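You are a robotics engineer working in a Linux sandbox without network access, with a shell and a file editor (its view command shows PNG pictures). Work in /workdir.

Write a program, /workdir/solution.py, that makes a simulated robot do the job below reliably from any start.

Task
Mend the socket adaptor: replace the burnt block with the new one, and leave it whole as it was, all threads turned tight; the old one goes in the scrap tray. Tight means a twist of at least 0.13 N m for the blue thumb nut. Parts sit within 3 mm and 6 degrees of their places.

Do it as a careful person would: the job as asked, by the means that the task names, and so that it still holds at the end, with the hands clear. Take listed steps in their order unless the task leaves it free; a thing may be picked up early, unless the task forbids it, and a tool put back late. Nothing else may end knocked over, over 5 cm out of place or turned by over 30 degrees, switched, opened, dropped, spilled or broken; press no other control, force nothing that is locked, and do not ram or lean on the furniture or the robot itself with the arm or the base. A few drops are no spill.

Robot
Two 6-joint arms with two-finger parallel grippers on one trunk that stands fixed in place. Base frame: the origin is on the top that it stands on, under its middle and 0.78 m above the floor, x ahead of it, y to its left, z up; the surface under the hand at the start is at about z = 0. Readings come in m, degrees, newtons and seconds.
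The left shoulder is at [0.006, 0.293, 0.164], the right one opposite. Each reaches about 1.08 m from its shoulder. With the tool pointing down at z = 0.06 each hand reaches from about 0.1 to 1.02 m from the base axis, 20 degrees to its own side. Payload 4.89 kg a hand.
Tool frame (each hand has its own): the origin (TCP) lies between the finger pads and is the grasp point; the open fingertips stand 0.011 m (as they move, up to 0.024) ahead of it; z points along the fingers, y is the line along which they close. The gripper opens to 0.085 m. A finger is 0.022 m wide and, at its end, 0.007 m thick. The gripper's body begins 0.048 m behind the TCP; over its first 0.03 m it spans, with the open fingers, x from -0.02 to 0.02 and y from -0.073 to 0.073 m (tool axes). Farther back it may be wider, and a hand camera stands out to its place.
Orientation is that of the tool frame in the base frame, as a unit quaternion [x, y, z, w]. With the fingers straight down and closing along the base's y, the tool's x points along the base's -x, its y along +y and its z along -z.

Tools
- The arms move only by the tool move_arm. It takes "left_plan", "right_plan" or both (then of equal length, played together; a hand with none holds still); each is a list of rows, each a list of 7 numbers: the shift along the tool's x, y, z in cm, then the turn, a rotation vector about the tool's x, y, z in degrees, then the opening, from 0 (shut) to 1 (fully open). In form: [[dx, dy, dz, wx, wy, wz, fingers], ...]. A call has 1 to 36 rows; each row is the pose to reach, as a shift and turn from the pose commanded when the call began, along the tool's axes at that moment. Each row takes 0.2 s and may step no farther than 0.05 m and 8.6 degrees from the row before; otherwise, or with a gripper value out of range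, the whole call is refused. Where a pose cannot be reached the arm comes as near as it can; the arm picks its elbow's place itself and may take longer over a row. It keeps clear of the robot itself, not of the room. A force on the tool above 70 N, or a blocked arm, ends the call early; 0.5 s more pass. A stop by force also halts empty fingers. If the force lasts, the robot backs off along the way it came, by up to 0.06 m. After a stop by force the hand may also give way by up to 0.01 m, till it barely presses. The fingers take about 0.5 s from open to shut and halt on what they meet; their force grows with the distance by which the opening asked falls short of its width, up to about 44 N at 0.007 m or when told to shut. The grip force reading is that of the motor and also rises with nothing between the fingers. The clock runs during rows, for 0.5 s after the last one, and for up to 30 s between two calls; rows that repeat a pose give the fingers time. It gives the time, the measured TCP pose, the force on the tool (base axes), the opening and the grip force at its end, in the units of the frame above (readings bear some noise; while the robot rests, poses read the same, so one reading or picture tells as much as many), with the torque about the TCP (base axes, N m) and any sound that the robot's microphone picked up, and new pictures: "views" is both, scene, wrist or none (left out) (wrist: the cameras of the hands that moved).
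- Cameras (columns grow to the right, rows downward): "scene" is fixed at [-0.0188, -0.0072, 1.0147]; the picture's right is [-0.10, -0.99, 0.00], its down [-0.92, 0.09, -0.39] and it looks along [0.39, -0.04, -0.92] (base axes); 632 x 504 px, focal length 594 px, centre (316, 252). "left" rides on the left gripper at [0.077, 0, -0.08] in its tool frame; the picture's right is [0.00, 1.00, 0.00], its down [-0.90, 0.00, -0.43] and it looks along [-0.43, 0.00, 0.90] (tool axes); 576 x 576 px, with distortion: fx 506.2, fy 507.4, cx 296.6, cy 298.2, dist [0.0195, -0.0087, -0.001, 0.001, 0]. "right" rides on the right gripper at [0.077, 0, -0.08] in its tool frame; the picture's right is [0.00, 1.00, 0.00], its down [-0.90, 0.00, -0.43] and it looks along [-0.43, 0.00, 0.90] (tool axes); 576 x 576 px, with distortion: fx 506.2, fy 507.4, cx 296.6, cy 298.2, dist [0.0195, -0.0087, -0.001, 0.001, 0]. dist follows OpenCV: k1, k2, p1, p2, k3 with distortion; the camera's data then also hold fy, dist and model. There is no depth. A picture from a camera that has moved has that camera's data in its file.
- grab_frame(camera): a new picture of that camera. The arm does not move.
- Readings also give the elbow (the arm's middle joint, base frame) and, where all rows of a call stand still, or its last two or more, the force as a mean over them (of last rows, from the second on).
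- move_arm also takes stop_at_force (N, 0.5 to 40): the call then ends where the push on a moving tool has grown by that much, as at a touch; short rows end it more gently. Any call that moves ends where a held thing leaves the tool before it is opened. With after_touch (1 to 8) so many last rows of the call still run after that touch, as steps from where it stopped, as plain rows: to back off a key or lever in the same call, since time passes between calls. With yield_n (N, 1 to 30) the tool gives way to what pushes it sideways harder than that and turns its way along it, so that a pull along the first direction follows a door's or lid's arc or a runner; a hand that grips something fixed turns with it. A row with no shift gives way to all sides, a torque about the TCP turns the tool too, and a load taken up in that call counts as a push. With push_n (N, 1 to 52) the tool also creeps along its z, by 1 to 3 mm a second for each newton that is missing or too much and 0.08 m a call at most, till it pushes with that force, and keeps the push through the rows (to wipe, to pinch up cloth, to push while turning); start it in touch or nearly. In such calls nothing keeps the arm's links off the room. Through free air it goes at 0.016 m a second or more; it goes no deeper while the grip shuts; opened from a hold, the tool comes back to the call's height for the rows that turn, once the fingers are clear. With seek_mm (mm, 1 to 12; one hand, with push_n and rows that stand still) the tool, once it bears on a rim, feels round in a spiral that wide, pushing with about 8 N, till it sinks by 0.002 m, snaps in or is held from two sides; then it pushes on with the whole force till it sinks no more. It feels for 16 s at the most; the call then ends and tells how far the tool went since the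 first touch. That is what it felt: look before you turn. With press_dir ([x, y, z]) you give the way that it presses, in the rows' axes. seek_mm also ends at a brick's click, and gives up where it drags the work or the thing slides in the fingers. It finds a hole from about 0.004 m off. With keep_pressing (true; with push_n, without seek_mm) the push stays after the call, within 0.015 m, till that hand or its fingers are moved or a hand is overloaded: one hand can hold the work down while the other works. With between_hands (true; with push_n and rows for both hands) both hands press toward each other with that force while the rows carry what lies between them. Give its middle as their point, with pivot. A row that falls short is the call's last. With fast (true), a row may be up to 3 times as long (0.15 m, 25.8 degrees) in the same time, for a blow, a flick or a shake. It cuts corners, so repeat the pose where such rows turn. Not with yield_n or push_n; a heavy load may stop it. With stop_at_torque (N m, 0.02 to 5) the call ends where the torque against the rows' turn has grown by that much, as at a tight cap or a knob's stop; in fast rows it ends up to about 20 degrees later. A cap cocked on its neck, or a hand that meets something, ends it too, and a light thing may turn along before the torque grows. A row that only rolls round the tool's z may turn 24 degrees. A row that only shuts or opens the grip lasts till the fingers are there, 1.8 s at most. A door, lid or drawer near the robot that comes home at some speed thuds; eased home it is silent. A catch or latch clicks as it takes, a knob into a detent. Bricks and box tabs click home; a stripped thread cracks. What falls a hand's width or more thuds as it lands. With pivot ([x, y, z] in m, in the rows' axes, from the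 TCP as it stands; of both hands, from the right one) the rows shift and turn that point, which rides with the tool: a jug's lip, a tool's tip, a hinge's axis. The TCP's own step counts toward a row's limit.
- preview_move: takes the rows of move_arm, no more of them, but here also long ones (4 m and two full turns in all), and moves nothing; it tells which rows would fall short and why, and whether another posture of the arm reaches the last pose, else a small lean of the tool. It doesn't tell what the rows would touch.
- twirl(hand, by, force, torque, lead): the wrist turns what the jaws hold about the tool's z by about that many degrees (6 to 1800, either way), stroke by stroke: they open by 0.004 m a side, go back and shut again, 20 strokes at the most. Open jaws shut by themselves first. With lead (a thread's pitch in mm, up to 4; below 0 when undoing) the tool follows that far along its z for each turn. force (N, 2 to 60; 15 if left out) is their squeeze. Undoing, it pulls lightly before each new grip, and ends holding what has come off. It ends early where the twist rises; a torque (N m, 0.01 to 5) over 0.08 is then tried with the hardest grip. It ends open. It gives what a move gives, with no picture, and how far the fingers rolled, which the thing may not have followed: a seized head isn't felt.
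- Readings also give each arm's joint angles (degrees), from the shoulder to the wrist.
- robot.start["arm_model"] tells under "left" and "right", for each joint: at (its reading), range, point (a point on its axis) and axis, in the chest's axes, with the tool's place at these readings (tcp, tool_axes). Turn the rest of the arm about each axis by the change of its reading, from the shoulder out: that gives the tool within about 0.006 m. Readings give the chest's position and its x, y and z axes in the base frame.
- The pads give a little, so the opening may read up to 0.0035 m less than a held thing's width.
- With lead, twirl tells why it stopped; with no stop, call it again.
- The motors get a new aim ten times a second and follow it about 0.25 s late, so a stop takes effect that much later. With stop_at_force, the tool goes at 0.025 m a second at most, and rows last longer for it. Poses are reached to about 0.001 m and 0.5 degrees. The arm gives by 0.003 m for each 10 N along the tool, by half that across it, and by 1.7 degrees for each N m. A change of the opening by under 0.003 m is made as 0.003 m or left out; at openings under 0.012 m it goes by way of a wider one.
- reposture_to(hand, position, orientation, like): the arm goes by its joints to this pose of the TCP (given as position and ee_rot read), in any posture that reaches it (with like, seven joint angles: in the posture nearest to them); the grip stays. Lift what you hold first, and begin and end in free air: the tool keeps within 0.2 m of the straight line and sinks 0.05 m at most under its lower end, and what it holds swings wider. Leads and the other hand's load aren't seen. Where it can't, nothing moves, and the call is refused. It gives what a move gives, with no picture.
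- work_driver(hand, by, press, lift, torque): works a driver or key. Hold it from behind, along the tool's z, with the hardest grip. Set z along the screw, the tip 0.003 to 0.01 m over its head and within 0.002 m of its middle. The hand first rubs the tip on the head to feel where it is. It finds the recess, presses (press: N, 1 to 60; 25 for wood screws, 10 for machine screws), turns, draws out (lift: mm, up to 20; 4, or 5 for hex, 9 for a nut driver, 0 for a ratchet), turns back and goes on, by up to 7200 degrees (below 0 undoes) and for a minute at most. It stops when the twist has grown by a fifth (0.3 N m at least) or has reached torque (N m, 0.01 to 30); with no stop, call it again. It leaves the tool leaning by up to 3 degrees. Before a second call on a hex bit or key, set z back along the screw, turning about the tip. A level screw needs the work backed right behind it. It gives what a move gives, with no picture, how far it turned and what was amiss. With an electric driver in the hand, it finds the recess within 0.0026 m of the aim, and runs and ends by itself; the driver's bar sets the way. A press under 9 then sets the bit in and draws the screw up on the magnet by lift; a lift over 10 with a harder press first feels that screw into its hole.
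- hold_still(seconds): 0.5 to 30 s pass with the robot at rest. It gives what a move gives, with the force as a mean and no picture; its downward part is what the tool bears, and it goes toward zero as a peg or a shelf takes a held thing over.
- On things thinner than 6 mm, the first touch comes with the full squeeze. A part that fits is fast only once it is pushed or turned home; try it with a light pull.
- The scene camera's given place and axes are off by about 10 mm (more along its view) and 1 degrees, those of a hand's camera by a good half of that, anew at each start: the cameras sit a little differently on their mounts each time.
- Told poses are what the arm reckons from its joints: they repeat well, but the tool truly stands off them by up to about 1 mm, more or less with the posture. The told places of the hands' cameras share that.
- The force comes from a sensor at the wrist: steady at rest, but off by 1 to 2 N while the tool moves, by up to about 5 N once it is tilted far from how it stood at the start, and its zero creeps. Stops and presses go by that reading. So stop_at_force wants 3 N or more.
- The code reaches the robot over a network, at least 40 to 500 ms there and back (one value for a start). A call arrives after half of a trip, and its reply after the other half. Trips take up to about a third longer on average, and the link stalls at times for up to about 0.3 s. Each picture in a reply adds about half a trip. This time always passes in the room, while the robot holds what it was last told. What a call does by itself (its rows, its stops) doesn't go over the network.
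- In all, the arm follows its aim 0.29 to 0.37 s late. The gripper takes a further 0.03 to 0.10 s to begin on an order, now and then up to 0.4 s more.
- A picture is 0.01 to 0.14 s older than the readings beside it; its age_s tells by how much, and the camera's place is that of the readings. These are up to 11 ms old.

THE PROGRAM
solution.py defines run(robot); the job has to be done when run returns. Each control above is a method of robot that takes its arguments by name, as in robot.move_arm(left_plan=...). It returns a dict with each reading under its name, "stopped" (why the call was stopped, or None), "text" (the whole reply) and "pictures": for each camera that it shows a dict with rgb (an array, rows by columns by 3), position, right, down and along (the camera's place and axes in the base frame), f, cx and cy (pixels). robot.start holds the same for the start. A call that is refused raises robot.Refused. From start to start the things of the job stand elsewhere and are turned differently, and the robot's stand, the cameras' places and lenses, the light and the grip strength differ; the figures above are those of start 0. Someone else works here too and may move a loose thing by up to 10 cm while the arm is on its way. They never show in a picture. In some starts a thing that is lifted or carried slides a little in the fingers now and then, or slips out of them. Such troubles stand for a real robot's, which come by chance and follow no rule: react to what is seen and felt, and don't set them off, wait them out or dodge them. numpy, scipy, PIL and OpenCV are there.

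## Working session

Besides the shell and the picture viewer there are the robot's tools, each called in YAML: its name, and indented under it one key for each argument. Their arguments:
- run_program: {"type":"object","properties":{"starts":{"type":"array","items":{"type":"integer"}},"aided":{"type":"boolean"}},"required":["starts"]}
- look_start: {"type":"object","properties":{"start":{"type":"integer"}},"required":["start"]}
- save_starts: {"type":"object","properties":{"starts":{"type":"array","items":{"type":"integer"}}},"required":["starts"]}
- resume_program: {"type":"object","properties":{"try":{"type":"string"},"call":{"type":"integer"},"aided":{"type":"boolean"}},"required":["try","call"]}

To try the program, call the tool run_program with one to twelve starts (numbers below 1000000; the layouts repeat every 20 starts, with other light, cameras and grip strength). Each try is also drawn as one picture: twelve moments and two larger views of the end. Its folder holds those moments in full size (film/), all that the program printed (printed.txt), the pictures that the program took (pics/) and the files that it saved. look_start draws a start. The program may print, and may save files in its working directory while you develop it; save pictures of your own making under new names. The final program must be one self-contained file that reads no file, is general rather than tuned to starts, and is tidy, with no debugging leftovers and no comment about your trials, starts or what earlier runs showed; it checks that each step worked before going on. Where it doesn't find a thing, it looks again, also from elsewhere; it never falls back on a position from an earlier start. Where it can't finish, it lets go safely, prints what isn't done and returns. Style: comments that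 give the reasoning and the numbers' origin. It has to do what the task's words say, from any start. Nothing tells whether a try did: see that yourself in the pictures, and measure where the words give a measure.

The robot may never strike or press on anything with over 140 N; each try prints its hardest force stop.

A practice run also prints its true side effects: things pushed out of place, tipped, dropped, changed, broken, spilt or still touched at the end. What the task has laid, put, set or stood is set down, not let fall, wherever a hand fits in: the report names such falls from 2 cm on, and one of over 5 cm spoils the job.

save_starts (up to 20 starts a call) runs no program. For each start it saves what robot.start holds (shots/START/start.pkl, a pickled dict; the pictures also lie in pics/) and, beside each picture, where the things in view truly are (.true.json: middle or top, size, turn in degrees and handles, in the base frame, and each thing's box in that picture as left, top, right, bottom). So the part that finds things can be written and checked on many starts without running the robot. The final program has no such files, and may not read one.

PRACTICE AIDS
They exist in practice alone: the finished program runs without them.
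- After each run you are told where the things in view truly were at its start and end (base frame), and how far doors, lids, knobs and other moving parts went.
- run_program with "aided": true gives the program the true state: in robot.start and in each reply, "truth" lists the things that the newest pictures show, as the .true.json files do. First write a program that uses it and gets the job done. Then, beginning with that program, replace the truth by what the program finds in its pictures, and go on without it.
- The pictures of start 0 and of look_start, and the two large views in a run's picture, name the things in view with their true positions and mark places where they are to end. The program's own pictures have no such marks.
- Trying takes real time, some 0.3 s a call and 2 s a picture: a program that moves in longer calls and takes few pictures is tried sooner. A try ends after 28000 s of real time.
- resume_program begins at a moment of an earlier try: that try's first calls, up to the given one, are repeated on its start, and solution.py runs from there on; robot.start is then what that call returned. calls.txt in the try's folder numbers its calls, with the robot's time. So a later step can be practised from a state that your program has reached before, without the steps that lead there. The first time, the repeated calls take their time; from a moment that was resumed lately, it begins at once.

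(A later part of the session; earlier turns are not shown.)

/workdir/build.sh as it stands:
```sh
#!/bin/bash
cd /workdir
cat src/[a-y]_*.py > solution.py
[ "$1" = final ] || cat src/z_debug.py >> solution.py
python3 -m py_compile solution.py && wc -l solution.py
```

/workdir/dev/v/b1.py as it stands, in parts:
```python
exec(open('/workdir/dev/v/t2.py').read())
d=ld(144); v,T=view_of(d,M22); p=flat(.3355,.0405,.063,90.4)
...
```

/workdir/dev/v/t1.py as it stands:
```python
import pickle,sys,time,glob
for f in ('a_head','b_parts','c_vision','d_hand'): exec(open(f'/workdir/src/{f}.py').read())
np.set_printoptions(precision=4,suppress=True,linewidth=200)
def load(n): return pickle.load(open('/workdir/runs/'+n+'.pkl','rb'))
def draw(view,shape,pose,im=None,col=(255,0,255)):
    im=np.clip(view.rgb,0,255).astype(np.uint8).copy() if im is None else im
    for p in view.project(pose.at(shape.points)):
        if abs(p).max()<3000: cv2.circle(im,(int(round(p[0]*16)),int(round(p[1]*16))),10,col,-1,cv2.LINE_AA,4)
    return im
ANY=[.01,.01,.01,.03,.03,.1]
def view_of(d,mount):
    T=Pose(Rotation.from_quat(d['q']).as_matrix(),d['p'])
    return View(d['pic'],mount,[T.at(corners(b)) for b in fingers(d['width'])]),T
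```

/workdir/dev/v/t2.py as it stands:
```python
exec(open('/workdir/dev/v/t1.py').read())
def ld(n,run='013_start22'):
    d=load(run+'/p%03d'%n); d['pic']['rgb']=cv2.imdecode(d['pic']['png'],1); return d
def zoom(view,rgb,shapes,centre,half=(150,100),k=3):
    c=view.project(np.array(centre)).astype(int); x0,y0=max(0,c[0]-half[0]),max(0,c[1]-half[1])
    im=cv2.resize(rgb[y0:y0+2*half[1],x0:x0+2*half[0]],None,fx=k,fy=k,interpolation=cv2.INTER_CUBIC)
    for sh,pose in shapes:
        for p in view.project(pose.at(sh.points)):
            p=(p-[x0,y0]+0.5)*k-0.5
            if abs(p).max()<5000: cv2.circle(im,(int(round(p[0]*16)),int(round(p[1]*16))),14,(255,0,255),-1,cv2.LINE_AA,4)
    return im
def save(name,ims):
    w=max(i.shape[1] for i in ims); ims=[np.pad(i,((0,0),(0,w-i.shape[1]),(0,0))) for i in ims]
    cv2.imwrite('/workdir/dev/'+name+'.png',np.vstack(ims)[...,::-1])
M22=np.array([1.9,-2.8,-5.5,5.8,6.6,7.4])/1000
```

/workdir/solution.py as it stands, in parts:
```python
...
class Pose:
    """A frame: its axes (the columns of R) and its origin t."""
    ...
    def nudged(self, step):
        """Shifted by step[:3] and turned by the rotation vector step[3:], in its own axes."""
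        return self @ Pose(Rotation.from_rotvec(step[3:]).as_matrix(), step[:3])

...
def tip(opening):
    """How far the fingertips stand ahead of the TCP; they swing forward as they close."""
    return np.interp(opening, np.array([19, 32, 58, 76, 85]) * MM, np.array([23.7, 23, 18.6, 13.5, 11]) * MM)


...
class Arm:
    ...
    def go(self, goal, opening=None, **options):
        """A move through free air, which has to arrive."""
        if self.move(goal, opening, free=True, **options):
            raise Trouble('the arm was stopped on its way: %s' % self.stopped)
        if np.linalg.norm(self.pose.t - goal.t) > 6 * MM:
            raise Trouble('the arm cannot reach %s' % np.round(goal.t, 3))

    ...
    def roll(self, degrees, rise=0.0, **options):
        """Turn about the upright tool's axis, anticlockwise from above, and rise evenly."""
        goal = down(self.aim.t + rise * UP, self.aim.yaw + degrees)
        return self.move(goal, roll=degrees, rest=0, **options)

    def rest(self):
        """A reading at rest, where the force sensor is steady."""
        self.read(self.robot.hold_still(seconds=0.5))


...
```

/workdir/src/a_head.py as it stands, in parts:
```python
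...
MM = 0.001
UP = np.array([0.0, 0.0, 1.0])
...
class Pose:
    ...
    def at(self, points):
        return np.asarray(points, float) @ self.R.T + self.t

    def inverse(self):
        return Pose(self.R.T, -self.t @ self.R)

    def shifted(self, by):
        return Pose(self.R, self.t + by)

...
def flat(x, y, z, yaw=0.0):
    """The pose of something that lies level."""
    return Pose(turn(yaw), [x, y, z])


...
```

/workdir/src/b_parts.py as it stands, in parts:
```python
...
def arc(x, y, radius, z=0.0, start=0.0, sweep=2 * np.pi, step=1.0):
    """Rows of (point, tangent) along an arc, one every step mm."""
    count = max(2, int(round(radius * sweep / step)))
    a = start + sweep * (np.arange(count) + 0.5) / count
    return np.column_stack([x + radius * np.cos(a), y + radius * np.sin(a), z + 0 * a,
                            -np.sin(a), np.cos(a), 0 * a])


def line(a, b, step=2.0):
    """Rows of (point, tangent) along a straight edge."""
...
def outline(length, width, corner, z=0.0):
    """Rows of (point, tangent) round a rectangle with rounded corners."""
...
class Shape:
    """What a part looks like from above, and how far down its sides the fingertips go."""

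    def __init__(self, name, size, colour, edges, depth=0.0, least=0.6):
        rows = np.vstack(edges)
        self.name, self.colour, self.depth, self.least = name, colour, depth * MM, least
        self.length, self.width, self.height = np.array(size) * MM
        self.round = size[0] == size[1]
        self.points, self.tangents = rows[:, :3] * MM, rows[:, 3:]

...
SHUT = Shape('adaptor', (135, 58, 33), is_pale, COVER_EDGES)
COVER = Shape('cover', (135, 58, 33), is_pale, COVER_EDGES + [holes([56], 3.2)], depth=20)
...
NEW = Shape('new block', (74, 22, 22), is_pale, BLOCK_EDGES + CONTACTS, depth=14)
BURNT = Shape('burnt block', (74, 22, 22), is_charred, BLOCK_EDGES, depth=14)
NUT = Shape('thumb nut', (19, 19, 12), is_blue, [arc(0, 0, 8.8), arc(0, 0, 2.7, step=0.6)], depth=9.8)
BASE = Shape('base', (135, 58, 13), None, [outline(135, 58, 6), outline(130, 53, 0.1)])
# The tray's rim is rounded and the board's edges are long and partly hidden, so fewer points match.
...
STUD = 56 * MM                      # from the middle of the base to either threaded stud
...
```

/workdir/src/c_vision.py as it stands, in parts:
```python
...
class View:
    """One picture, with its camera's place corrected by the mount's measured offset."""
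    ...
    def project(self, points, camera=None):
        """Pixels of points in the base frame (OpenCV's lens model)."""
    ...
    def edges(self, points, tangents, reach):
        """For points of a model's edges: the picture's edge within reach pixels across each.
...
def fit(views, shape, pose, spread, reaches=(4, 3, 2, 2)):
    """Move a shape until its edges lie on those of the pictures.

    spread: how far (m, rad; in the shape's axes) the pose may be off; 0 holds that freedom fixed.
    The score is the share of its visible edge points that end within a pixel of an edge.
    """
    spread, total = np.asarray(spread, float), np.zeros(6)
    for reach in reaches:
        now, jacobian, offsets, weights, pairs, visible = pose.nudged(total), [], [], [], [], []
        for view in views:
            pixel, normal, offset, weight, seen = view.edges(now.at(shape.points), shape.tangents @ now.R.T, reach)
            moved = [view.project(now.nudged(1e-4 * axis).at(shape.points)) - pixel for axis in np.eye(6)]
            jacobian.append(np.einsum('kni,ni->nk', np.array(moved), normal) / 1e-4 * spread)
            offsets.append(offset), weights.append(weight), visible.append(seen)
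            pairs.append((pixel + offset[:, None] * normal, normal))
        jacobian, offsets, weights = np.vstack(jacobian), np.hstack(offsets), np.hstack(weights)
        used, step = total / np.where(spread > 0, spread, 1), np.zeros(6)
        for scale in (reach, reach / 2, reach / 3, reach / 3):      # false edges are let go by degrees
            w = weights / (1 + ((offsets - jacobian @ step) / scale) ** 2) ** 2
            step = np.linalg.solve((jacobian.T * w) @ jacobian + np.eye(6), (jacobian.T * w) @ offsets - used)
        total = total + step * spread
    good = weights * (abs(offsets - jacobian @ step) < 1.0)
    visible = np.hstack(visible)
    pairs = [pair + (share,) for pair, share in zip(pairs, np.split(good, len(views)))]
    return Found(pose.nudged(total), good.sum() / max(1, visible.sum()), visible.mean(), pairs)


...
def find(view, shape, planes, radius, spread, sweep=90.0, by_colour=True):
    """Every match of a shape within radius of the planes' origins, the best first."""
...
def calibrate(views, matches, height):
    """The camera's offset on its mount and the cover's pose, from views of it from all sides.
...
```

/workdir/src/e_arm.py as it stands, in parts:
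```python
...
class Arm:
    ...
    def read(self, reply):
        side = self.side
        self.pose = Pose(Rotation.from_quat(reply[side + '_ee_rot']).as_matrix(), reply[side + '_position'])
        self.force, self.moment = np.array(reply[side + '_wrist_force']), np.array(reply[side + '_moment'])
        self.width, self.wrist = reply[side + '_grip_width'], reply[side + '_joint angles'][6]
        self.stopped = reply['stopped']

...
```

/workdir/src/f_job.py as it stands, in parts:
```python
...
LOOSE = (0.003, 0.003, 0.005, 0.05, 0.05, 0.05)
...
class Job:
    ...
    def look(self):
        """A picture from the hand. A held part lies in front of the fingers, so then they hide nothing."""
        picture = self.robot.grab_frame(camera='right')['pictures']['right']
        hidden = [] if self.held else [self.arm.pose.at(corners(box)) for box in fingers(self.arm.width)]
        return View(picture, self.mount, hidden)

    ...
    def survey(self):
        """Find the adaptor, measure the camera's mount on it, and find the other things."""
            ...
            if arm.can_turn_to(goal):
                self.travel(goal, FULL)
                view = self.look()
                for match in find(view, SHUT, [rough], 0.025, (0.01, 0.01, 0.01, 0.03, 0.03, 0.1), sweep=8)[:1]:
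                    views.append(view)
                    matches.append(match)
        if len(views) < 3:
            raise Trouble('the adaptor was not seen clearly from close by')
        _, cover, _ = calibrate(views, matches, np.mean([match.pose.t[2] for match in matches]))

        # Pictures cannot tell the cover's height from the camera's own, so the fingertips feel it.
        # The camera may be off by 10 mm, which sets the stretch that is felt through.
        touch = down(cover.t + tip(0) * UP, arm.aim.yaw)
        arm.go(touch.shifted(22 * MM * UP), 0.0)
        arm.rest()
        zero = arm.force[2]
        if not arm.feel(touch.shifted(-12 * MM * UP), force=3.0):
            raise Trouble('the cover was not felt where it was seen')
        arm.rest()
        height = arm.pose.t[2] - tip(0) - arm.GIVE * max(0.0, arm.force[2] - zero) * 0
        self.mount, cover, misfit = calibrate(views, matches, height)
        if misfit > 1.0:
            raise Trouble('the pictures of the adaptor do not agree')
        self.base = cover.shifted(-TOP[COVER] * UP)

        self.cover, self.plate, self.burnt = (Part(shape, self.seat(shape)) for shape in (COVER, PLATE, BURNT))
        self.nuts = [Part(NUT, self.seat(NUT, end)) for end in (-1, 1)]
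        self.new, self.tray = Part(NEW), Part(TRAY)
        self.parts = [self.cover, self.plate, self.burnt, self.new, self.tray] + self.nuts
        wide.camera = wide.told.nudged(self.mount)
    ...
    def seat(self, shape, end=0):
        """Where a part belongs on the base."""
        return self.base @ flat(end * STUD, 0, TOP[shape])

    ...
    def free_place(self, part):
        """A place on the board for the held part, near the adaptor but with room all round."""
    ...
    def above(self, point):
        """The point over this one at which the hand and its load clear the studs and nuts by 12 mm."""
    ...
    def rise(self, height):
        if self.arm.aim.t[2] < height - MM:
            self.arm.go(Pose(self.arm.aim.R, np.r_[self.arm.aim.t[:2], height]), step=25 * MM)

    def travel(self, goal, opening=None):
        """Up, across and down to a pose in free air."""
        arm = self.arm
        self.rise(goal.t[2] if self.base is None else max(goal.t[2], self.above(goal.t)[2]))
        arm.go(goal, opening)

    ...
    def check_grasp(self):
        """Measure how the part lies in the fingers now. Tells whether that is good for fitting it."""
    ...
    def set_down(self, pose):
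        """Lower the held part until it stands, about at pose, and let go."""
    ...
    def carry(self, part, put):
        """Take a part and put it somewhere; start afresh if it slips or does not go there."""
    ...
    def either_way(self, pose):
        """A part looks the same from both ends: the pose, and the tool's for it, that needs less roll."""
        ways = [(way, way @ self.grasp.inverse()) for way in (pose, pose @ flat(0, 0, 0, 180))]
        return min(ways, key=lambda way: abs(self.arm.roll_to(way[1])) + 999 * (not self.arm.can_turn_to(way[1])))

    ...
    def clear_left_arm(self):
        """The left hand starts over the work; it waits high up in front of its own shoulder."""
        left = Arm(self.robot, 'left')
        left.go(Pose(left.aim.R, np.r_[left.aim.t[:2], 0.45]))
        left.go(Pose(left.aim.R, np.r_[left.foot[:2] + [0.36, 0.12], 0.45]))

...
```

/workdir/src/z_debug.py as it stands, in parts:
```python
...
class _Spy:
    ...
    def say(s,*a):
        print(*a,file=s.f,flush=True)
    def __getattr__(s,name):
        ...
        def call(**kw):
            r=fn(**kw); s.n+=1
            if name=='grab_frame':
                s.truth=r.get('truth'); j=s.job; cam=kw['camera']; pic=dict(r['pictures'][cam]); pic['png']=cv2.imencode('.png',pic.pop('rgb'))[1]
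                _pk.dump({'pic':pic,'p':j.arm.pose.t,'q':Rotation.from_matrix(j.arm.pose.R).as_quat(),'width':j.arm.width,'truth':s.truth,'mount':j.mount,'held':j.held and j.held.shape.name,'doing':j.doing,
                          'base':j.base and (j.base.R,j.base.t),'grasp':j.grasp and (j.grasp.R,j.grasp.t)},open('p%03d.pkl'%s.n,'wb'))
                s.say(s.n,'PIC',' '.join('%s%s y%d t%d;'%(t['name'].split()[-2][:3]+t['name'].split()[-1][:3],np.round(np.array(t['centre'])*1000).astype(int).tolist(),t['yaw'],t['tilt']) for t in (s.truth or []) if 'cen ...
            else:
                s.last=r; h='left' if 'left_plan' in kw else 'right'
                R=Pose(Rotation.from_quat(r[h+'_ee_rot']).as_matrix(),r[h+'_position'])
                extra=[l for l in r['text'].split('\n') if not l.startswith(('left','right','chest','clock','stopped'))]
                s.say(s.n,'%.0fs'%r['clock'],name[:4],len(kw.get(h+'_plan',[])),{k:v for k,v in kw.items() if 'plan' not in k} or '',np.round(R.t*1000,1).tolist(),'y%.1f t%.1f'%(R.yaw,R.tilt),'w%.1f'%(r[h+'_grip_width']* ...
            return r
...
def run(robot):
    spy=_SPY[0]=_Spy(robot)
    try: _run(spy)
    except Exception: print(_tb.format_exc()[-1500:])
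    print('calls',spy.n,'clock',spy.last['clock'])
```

View /workdir/dev/z1.png

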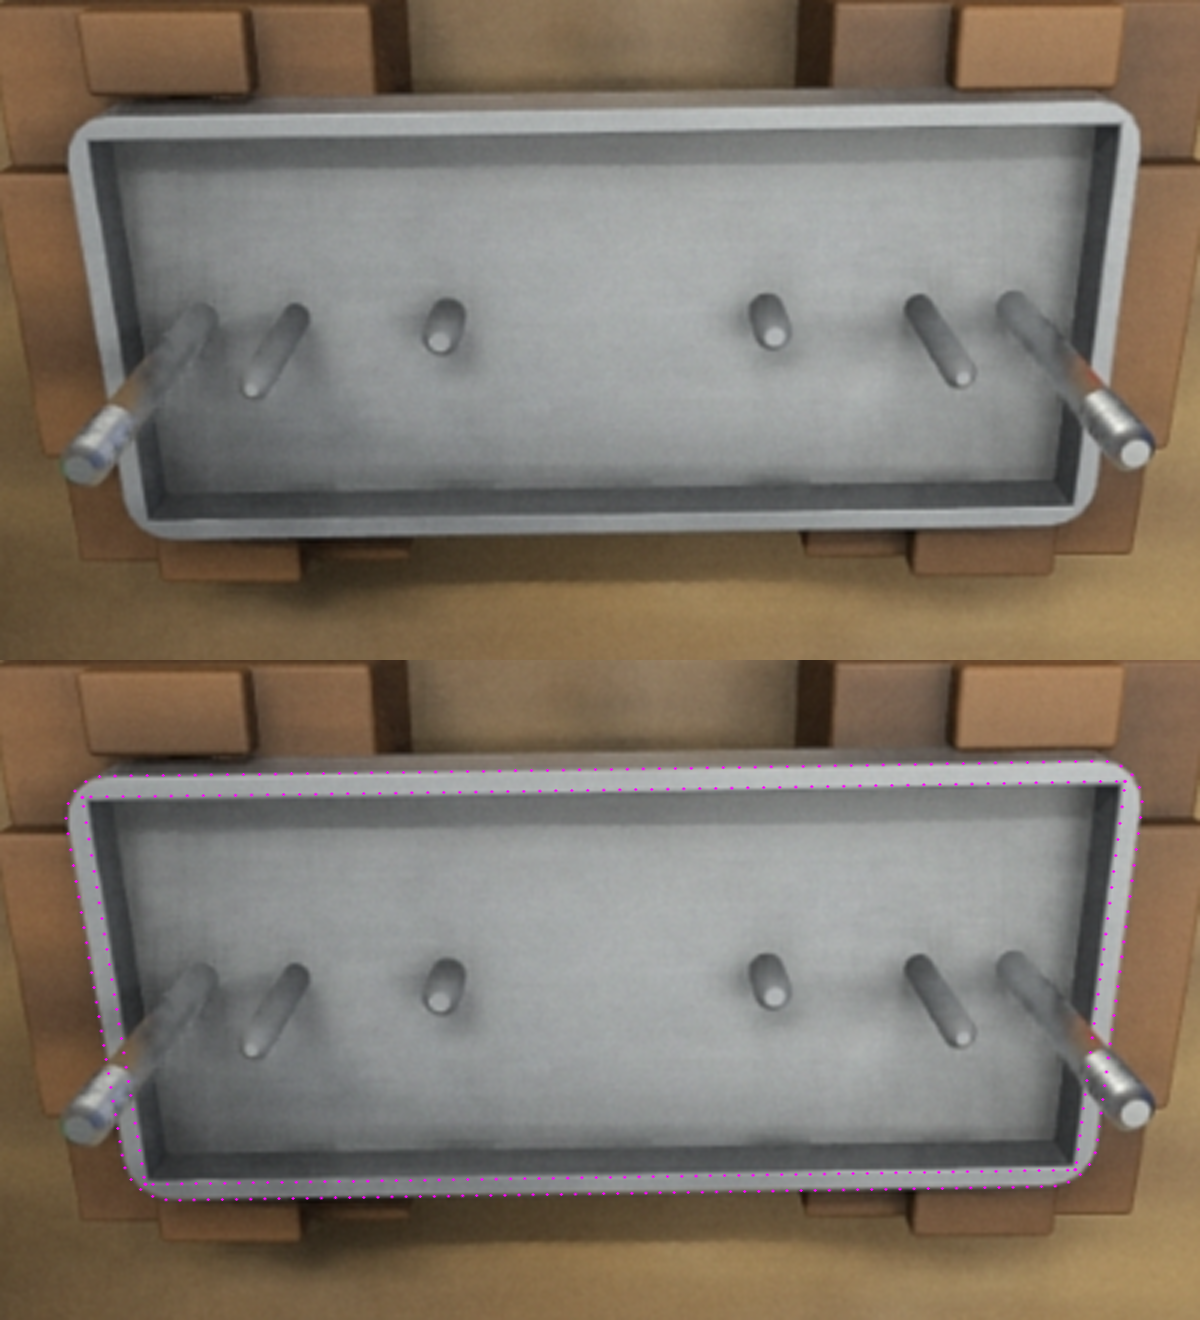

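```bash
cd /workdir; cat > dev/v/b2.py <<'E'
exec(open('/workdir/dev/v/t2.py').read())
def offs(v,rows,pose,reach=3):
    pts=pose.at(rows[:,:3]*MM); tan=rows[:,3:]@pose.R.T
    pixel,normal,offset,w,seen=v.edges(pts,tan,reach)
    # outward normal in plane
    n=np.cross(rows[:,3:],UP); 
    dp=v.project(pose.at((rows[:,:3]+0.1*n)*MM))-pixel
    k=(dp*normal).sum(1)/0.1
    ok=w>0.5
    return np.median((offset/k)[ok]) if ok.any() else np.nan, n[0], ok.mean()
def sides(v,L,W,pose,z=0):
    out=[]
    for a,b in (((-L/2+8,W/2,z),(L/2-8,W/2,z)),((L/2-8,-W/2,z),(-L/2+8,-W/2,z)),((L/2,W/2-4,z),(L/2,-W/2+4,z)),((-L/2,-W/2+4,z),(-L/2,W/2-4,z))):
        m,n,ok=offs(v,line(a,b,1.0),pose); out.append('%5.2f(%.1f)'%(-m,ok))
    return ' '.join(out)
for n in (144,170,186):
    d=ld(n); v,T=view_of(d,M22); f=fit([v],BASE,flat(.3355,.041,.063,90),(.003,.003,0,0,0,.05)); print(n,f.pose.t,f.pose.yaw)
    print('  outer +y -y +x -x',sides(v,135,58,f.pose)); print('  inner',sides(v,130,53,f.pose))
for n,p in ((146,flat(.3156,-.1445,.031,90)),(150,flat(.3156,-.1445,.031,90)),(154,flat(.3357,.041,.1477,90)),(170,flat(.3349,.042,.075,90))):
    d=ld(n); v,T=view_of(d,M22)
    if d['held']: v=View(d['pic'],M22)
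    f=fit([v],NEW,p,(.003,.003,0,0,0,.05)); print(n,f.pose.t,f.pose.yaw,f.score, 'cam',f.pose.inverse().at(v.camera.t))
    print('  ',sides(v,74,22,f.pose))
    for x,r in ((22,3.2),(-22,3.2),(12.5,2.5),(-12.5,2.5),(31.5,2.5),(-31.5,2.5),(12.5,4.5),(-12.5,4.5),(31.5,4.5),(-31.5,4.5)):
        s=Shape('x',(9,9,9),None,[arc(0,0,r,step=0.4)]); g=fit([v],s,f.pose@flat(x*MM,0,0),(.002,.002,0,0,0,0),reaches=(3,2,2))
        print('      hole',x,r,np.round((f.pose.inverse().at(g.pose.t))*1000-[x,0,0],2),'s%.2f'%g.score, 'dr %.2f'%offs(v,arc(0,0,r,step=.4),g.pose)[0])
E
python3 dev/v/b2.py
cat > dev/v/b3.py <<'E'
exec(open('/workdir/dev/v/t2.py').read())
d=ld(154); v=View(d['pic'],M22); p=flat(.3357,.041,.1477,90)
a=zoom(v,d['pic']['rgb'],[(NEW,p)],p.t,(130,200),2)
d=ld(294); v=View(d['pic'],M22); p=flat(.3364,.099,.137,90)
b=cv2.resize(d['pic']['rgb'],(800,800))
save('z1',[np.hstack([a,b])])
E
python3 dev/v/b3.py
```

```text
144 [0.3358 0.0409 0.063 ] 90.42124539818066
  outer +y -y +x -x  0.00(1.0) -0.16(1.0) -0.16(0.8) -0.21(0.9)
  inner -0.24(1.0) -0.57(1.0) -0.38(0.9) -0.52(0.9)
170 [0.3354 0.0412 0.063 ] 89.92339695769768
  outer +y -y +x -x -0.01(1.0) -0.19(1.0) -0.02(0.8) -0.35(0.9)
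  inner -0.22(1.0) -0.48(1.0) -0.28(0.9) -0.65(0.9)
186 [0.3358 0.0413 0.063 ] 89.97518553126558
  outer +y -y +x -x -0.01(1.0) -0.19(1.0) -0.35(0.9) -0.09(0.9)
  inner -0.23(1.0) -0.77(1.0) -0.58(0.9) -0.38(0.9)
146 [ 0.3156 -0.1444  0.031 ] 89.92596623759209 1.0 cam [0.082  0.0037 0.2009]
   -0.06(1.0) -0.07(1.0)  0.10(1.0) -0.09(1.0)
      hole 22 3.2 [0.05 0.03 0.  ] s1.00 dr -0.08
      hole -22 3.2 [0.09 0.03 0.  ] s1.00 dr -0.06
      hole 12.5 2.5 [-0.08 -0.02  0.  ] s1.00 dr -0.10
      hole -12.5 2.5 [-0.17 -0.05  0.  ] s1.00 dr -0.11
      hole 31.5 2.5 [-0.03 -0.06  0.  ] s1.00 dr -0.10
      hole -31.5 2.5 [-0.12 -0.    0.  ] s1.00 dr -0.14
      hole 12.5 4.5 [-0.06 -0.03  0.  ] s1.00 dr -0.00
      hole -12.5 4.5 [-0.13 -0.03  0.  ] s1.00 dr -0.03
      hole 31.5 4.5 [-0.05 -0.03  0.  ] s1.00 dr -0.00
      hole -31.5 4.5 [-0.1  -0.05  0.  ] s1.00 dr -0.06
150 [ 0.3156 -0.1446  0.031 ] 89.92277741366992 0.8552631578947368 cam [ 0.0812 -0.002   0.0922]
   -0.12(1.0) -0.14(1.0)  0.15(1.0) -0.49(1.0)
      hole 22 3.2 [0.25 0.05 0.  ] s1.00 dr -0.00
      hole -22 3.2 [0.31 0.06 0.  ] s1.00 dr -0.02
      hole 12.5 2.5 [-0.09 -0.02  0.  ] s1.00 dr -0.03
      hole -12.5 2.5 [-0.13 -0.01  0.  ] s1.00 dr -0.05
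      hole 31.5 2.5 [-0.06 -0.    0.  ] s1.00 dr -0.03
      hole -31.5 2.5 [-0.16 -0.01  0.  ] s1.00 dr -0.06
      hole 12.5 4.5 [-0.05 -0.    0.  ] s1.00 dr 0.03
      hole -12.5 4.5 [-0.06 -0.    0.  ] s1.00 dr 0.03
      hole 31.5 4.5 [-0.04 -0.01  0.  ] s1.00 dr 0.04
      hole -31.5 4.5 [-0.06  0.01  0.  ] s1.00 dr 0.01
154 [0.3357 0.0411 0.1477] 90.13336732985604 0.8245614035087719 cam [ 0.0812 -0.0017  0.0925]
   -0.11(1.0) -0.18(1.0)  0.18(1.0) -0.37(1.0)
      hole 22 3.2 [0.24 0.03 0.  ] s1.00 dr 0.00
      hole -22 3.2 [0.22 0.03 0.  ] s1.00 dr 0.03
      hole 12.5 2.5 [-0.11 -0.02  0.  ] s1.00 dr -0.04
      hole -12.5 2.5 [-0.18 -0.05  0.  ] s1.00 dr -0.05
      hole 31.5 2.5 [-0.05 -0.    0.  ] s1.00 dr -0.03
      hole -31.5 2.5 [-0.23 -0.05  0.  ] s1.00 dr -0.06
      hole 12.5 4.5 [-0.07 -0.02  0.  ] s1.00 dr 0.04
      hole -12.5 4.5 [-0.11 -0.04  0.  ] s1.00 dr 0.04
      hole 31.5 4.5 [-0.01 -0.01  0.  ] s1.00 dr 0.05
      hole -31.5 4.5 [-0.14 -0.03  0.  ] s1.00 dr 0.01
170 [0.3348 0.0419 0.075 ] 90.0023338129393 1.0 cam [-0.0002  0.06    0.1817]
    0.01(1.0) -0.17(1.0) -0.11(1.0) -0.13(1.0)
      hole 22 3.2 [-0.04  0.01  0.  ] s1.00 dr -0.07
      hole -22 3.2 [0.06 0.03 0.  ] s1.00 dr -0.06
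      hole 12.5 2.5 [-0.   -0.15  0.  ] s1.00 dr -0.10
      hole -12.5 2.5 [-0.03 -0.17  0.  ] s1.00 dr -0.10
      hole 31.5 2.5 [ 0.02 -0.14  0.  ] s1.00 dr -0.12
      hole -31.5 2.5 [ 0.   -0.15  0.  ] s1.00 dr -0.10
      hole 12.5 4.5 [-0.02 -0.15  0.  ] s1.00 dr -0.03
      hole -12.5 4.5 [-0.01 -0.12  0.  ] s1.00 dr -0.02
      hole 31.5 4.5 [-0.01 -0.14  0.  ] s1.00 dr -0.03
      hole -31.5 4.5 [ 0.   -0.11  0.  ] s1.00 dr -0.02Traceback (most recent call last):
  File "/workdir/dev/v/b3.py", line 6, in <module>
    save('z1',[np.hstack([a,b])])
               ~~~~~~~~~^^^^^^^
    return _nx.concatenate(arrs, 1, dtype=dtype, casting=casting)
           ~~~~~~~~~~~~~~~^^^^^^^^^^^^^^^^^^^^^^^^^^^^^^^^^^^^^^^
ValueError: all the input array dimensions except for the concatenation axis must match exactly, but along dimension 0, the array at index 0 has size 660 and the array at index 1 has size 800
```

View /workdir/dev/z1.png

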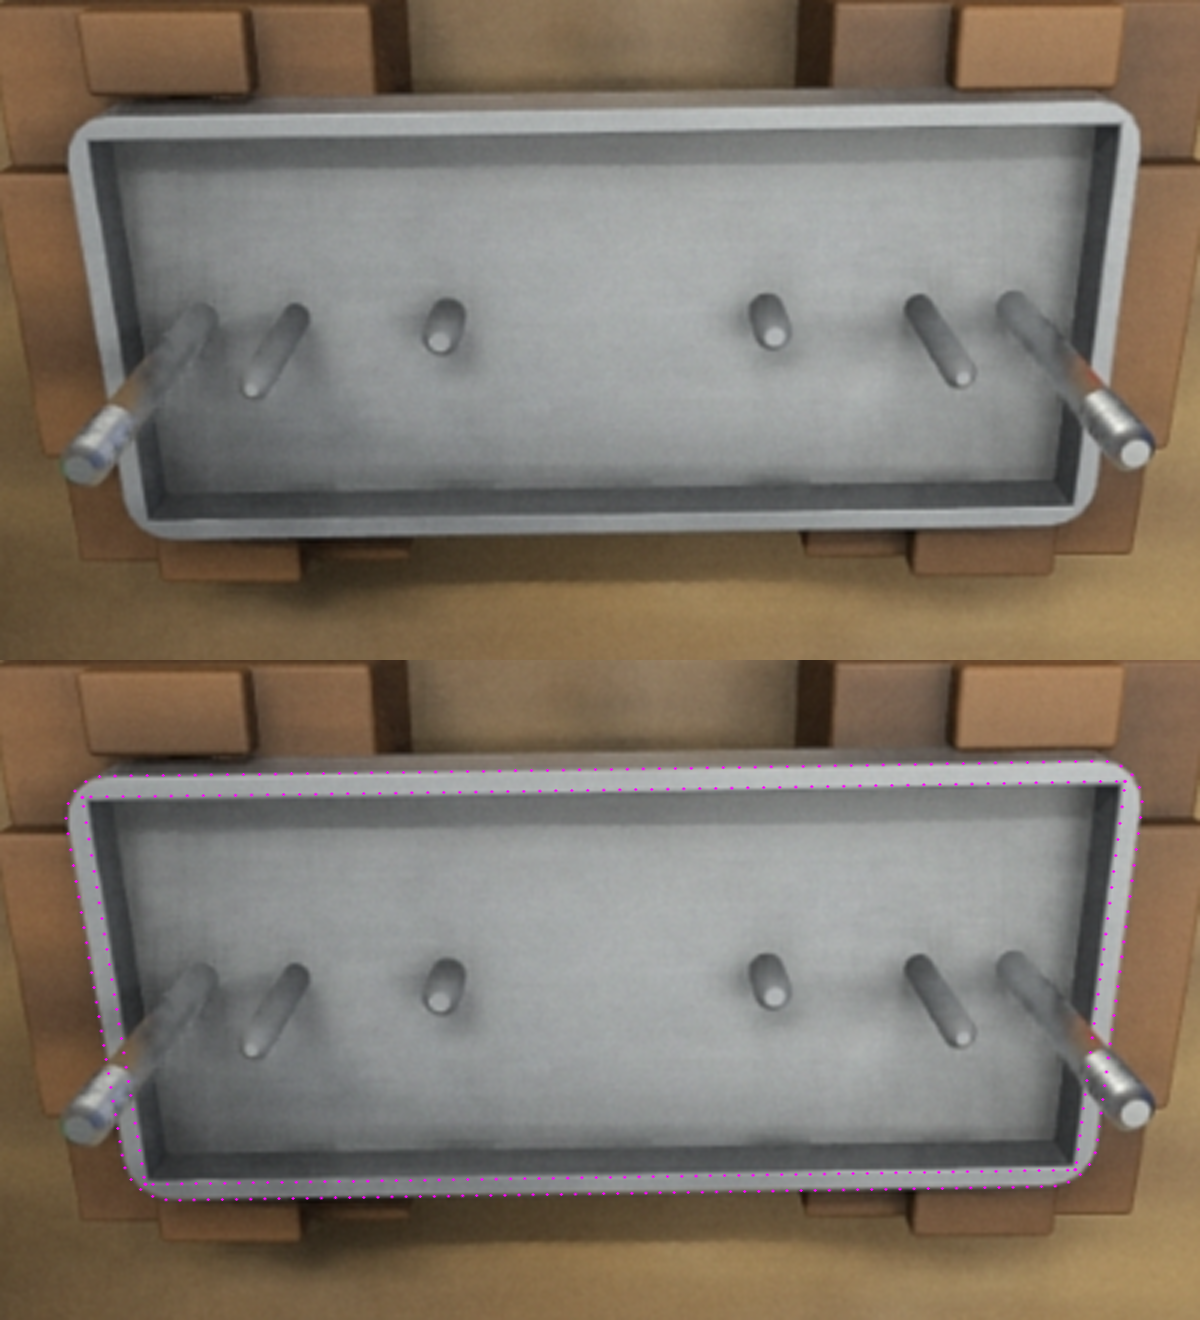

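```bash
cd /workdir; cat > dev/v/b3.py <<'E'
exec(open('/workdir/dev/v/t2.py').read())
a=ld(294)['pic']['rgb']; b=ld(217)['pic']['rgb']
r=[np.hstack([a,b])]
row=[]
for n,p in ((204,(.2145,-.1095,.021)),(209,(.2145,-.1095,.021)),(286,(.2146,.0408,.021)),(207,(.2145,-.1095,.021))):
    d=ld(n); v,T=view_of(d,M22); row.append(zoom(v,d['pic']['rgb'],[(NUT,flat(*p))],p,(36,36),4))
r.append(np.hstack(row))
row=[]
for n,p in ((213,(.2145,-.1095,.021)),(21,(.3355,-.0155,.108)),(222,(.3352,-.0149,.113)),(294,(.3364,.099,.137))):
    d=ld(n); v,T=view_of(d,M22); row.append(zoom(v,d['pic']['rgb'],[(NUT,flat(*p))],p,(72,72),2))
r.append(np.hstack(row))
save('z1',r)
E
python3 dev/v/b3.py
```

```text
(no output)
```

View /workdir/dev/z1.png

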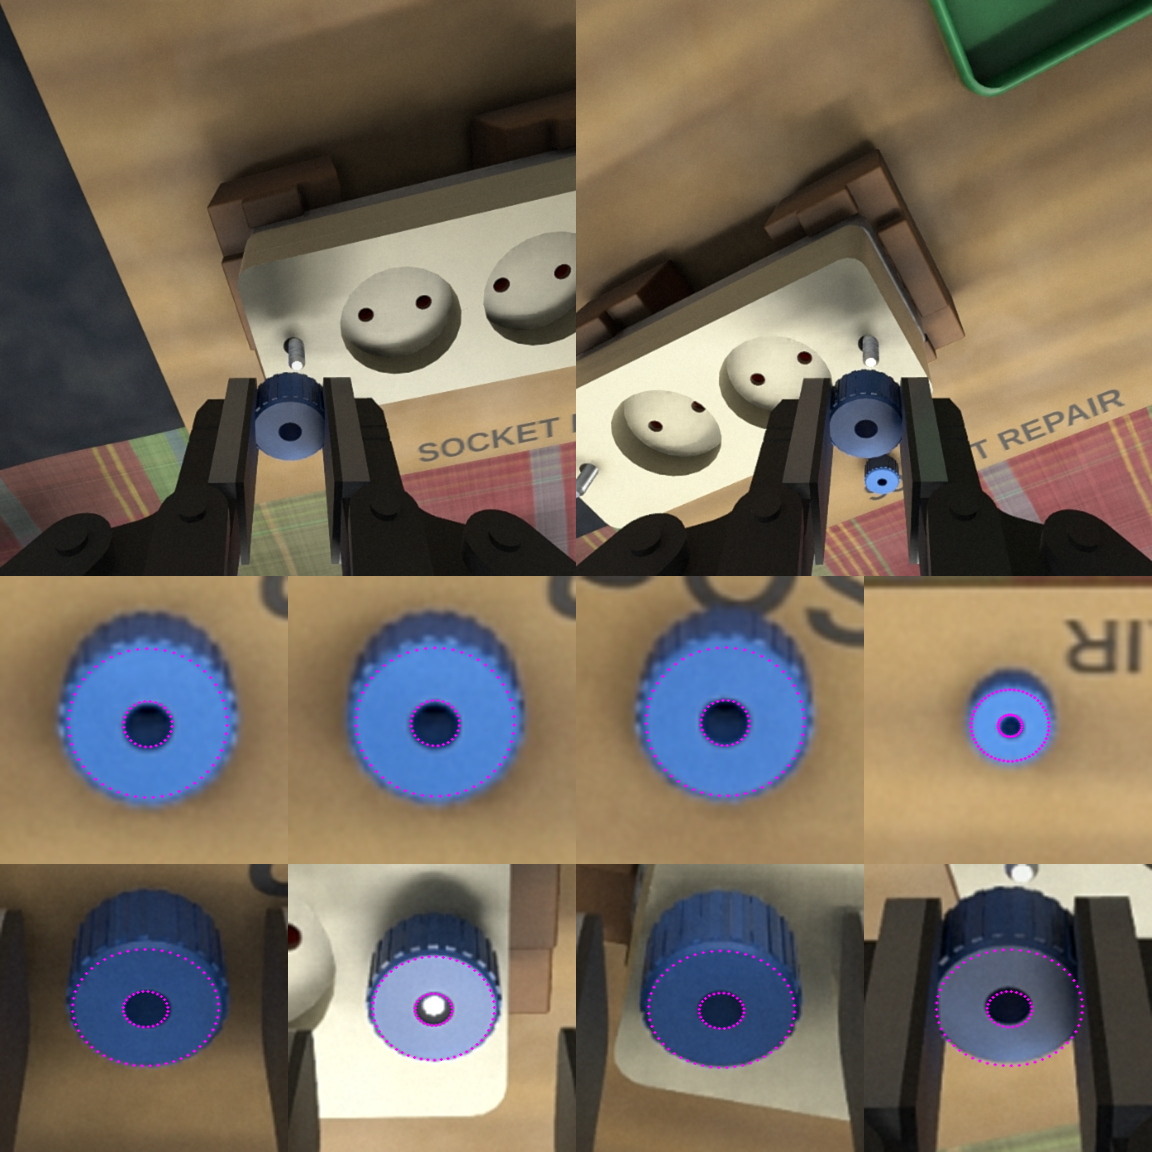

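```bash
cd /workdir; cat > dev/v/b4.py <<'E'
exec(open('/workdir/dev/v/t2.py').read())
LEV=(.003,.003,0,0,0,.05)
row=[]
for n,e in ((217,-1),(294,1),(300,1),(306,1),(202,1),(202,-1),(144,1),(144,-1)):
    d=ld(n); v,T=view_of(d,M22)
    if n==144: c=fit([v],BASE,flat(.3358,.041,.063,90),LEV); cp=c.pose.shifted(.033*UP)
    else:
        c=find(v,COVER,[flat(.336,.0415,.096,90)],.004,LEV,sweep=2) or [fit([v],COVER,flat(.336,.0415,.096,90),LEV)]; c=c[0]; cp=c.pose
    p=cp@flat(e*STUD,0,.011)
    s=''
    for r in (1.3,1.5,1.7):
        sh=Shape('t',(5,5,5),None,[arc(0,0,r,step=0.4)])
        f=fit([v],sh,p,(.001,.001,0,0,0,0),reaches=(3,2,2)); s+=' r%.1f %s s%.2f'%(r,np.round(f.pose.t[:2]*1000,2),f.score)
    print(n,'cover s%.2f v%.2f'%(c.score,c.seen),np.round(p.t[:2]*1000,2),s)
    sh=Shape('t',(5,5,5),None,[arc(0,0,1.5,step=0.8)]);f=fit([v],sh,p,(.001,.001,0,0,0,0),reaches=(3,2,2))
    row.append(zoom(v,d['pic']['rgb'],[(sh,f.pose)],p.t-[0,0,.004],(28,28),5))
save('z1',[np.hstack(row[:4]),np.hstack(row[4:])])
E
python3 dev/v/b4.py
```

```text
217 cover s0.86 v0.68 [335.92 -13.9 ]  r1.3 [335.9  -14.67] s0.65 r1.5 [335.73 -14.77] s0.92 r1.7 [335.52 -14.61] s0.59
294 cover s0.92 v0.71 [336.4   98.03]  r1.3 [336.05  97.24] s0.55 r1.5 [336.06  97.13] s0.88 r1.7 [335.91  97.38] s0.63
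300 cover s0.92 v0.71 [335.98  98.78]  r1.3 [335.79  98.87] s0.35 r1.5 [335.98  98.66] s0.42 r1.7 [336.08  98.49] s0.48
306 cover s0.92 v0.71 [336.15  98.5 ]  r1.3 [335.68  97.81] s0.50 r1.5 [335.65  97.64] s0.96 r1.7 [335.62  97.76] s0.85
202 cover s0.98 v1.00 [336.21  98.26]  r1.3 [336.15  98.03] s0.45 r1.5 [336.04  97.68] s0.92 r1.7 [336.02  97.71] s0.93
202 cover s0.98 v1.00 [335.99 -13.74]  r1.3 [336.31 -13.75] s0.49 r1.5 [335.97 -14.44] s0.67 r1.7 [336.04 -14.35] s0.74
144 cover s0.68 v1.00 [335.38  96.89]  r1.3 [335.29  96.87] s0.90 r1.5 [335.38  96.89] s1.00 r1.7 [335.47  96.96] s0.81
144 cover s0.68 v1.00 [336.21 -15.11]  r1.3 [336.08 -15.3 ] s0.80 r1.5 [336.24 -15.15] s0.86 r1.7 [336.24 -14.87] s0.63
```

View /workdir/dev/z1.png

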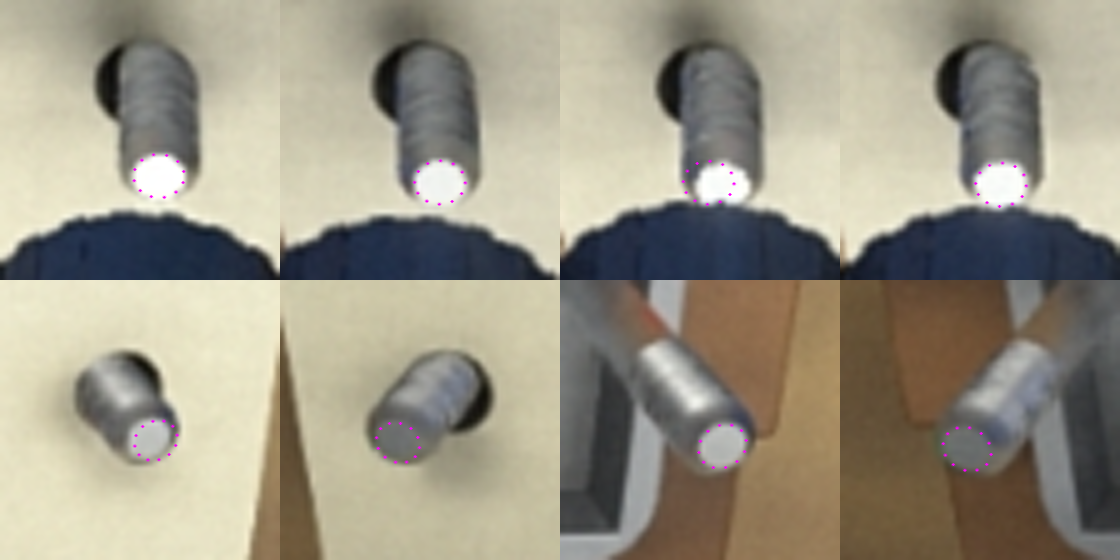

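```bash
cd /workdir; python3 - <<'E'
import re
def sub(f,a,b):
    s=open(f).read(); assert s.count(a)==1,(f,a,s.count(a)); open(f,'w').write(s.replace(a,b))
sub('src/b_parts.py',"outline(130, 53, 0.1)","outline(129, 52, 0.1)")
sub('src/b_parts.py',"depth=0.0, least=0.6):","depth=0.0, least=0.6, slack=0.0):")
sub('src/b_parts.py',"self.name, self.colour, self.depth, self.least = name, colour, depth * MM, least","self.name, self.colour, self.depth, self.least, self.slack = name, colour, depth * MM, least, slack * MM")
sub('src/b_parts.py',"step=0.6)], depth=9.8)","step=0.6)], depth=9.8, slack=0.8)")
sub('src/c_vision.py',"good = weights * (abs(offsets - jacobian @ step) < 1.0)","slack = max(1.0, shape.slack * views[-1].focal[0] / np.linalg.norm(pose.t - views[-1].camera.t))\n    good = weights * (abs(offsets - jacobian @ step) < slack)")
sub('src/f_job.py',"""        _, cover, _ = calibrate(views, matches, np.mean([match.pose.t[2] for match in matches]))
""","""        self.mount, cover, _ = calibrate(views, matches, np.mean([match.pose.t[2] for match in matches]))
""")
sub('src/f_job.py',"""        arm.go(touch.shifted(22 * MM * UP), 0.0)
        arm.rest()
        zero = arm.force[2]
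""","""        arm.go(touch.shifted(22 * MM * UP), 0.0)
        # Views from near and far tell the camera's tilt from its shift, and fix its roll.
        wide.camera = wide.told.nudged(self.mount)
        for view in (wide, self.look()):
            match = fit([view], SHUT, cover, LOOSE, reaches=(6, 4, 3, 2, 2))
            if match.score > SHUT.least:
                views.append(view)
                matches.append(match)
""")
sub('src/f_job.py',"height = arm.pose.t[2] - tip(0) - arm.GIVE * max(0.0, arm.force[2] - zero) * 0","height = arm.pose.t[2] - tip(0)")
sub('src/z_debug.py',"s.say(s.n,'%.0fs'%r['clock'],","s.say(s.n,'%.0fs'%r['clock'],'[%.0f]'%(_time.time()-s.t0),")
sub('src/z_debug.py',"s.n=0;","s.n=0; s.t0=_time.time();")
sub('src/z_debug.py',"r['stopped'][:90]","r['stopped'][:200].replace('stopped in row','row').replace('(right hand): the ','').replace('force on the tool changed by as much as was asked','touch').split('; the')[0]")
sub('src/z_debug.py',"print('calls',spy.n,'clock',spy.last['clock'])","print('calls',spy.n,'clock',spy.last['clock'],'wall %.0f'%(_time.time()-spy.t0),'began',_time.strftime('%H:%M:%S',_time.gmtime(spy.t0)))")
E
cat > dev/exp1.py <<'E'

def _mend(self):
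    self.clear_left_arm()
    self.survey()
    def put(part):
        self.check_grasp()
        tool = self.either_way(self.seat(NEW))[1]
        self.travel(Pose(tool.R, self.above(tool.t)))
        self.check_grasp()
        place = self.free_place(part)
        tool = place @ self.grasp.inverse()
        self.travel(Pose(tool.R, self.above(tool.t)))
        self.check_grasp()
        self.set_down(place)
        return True
    for i in range(2):
        self.carry(self.new, put)
    self.rise(0.3)
Job.mend=_mend
E
./build.sh; cat dev/exp1.py >> solution.py; python3 -m py_compile solution.py
```

```text
1190 solution.py
```

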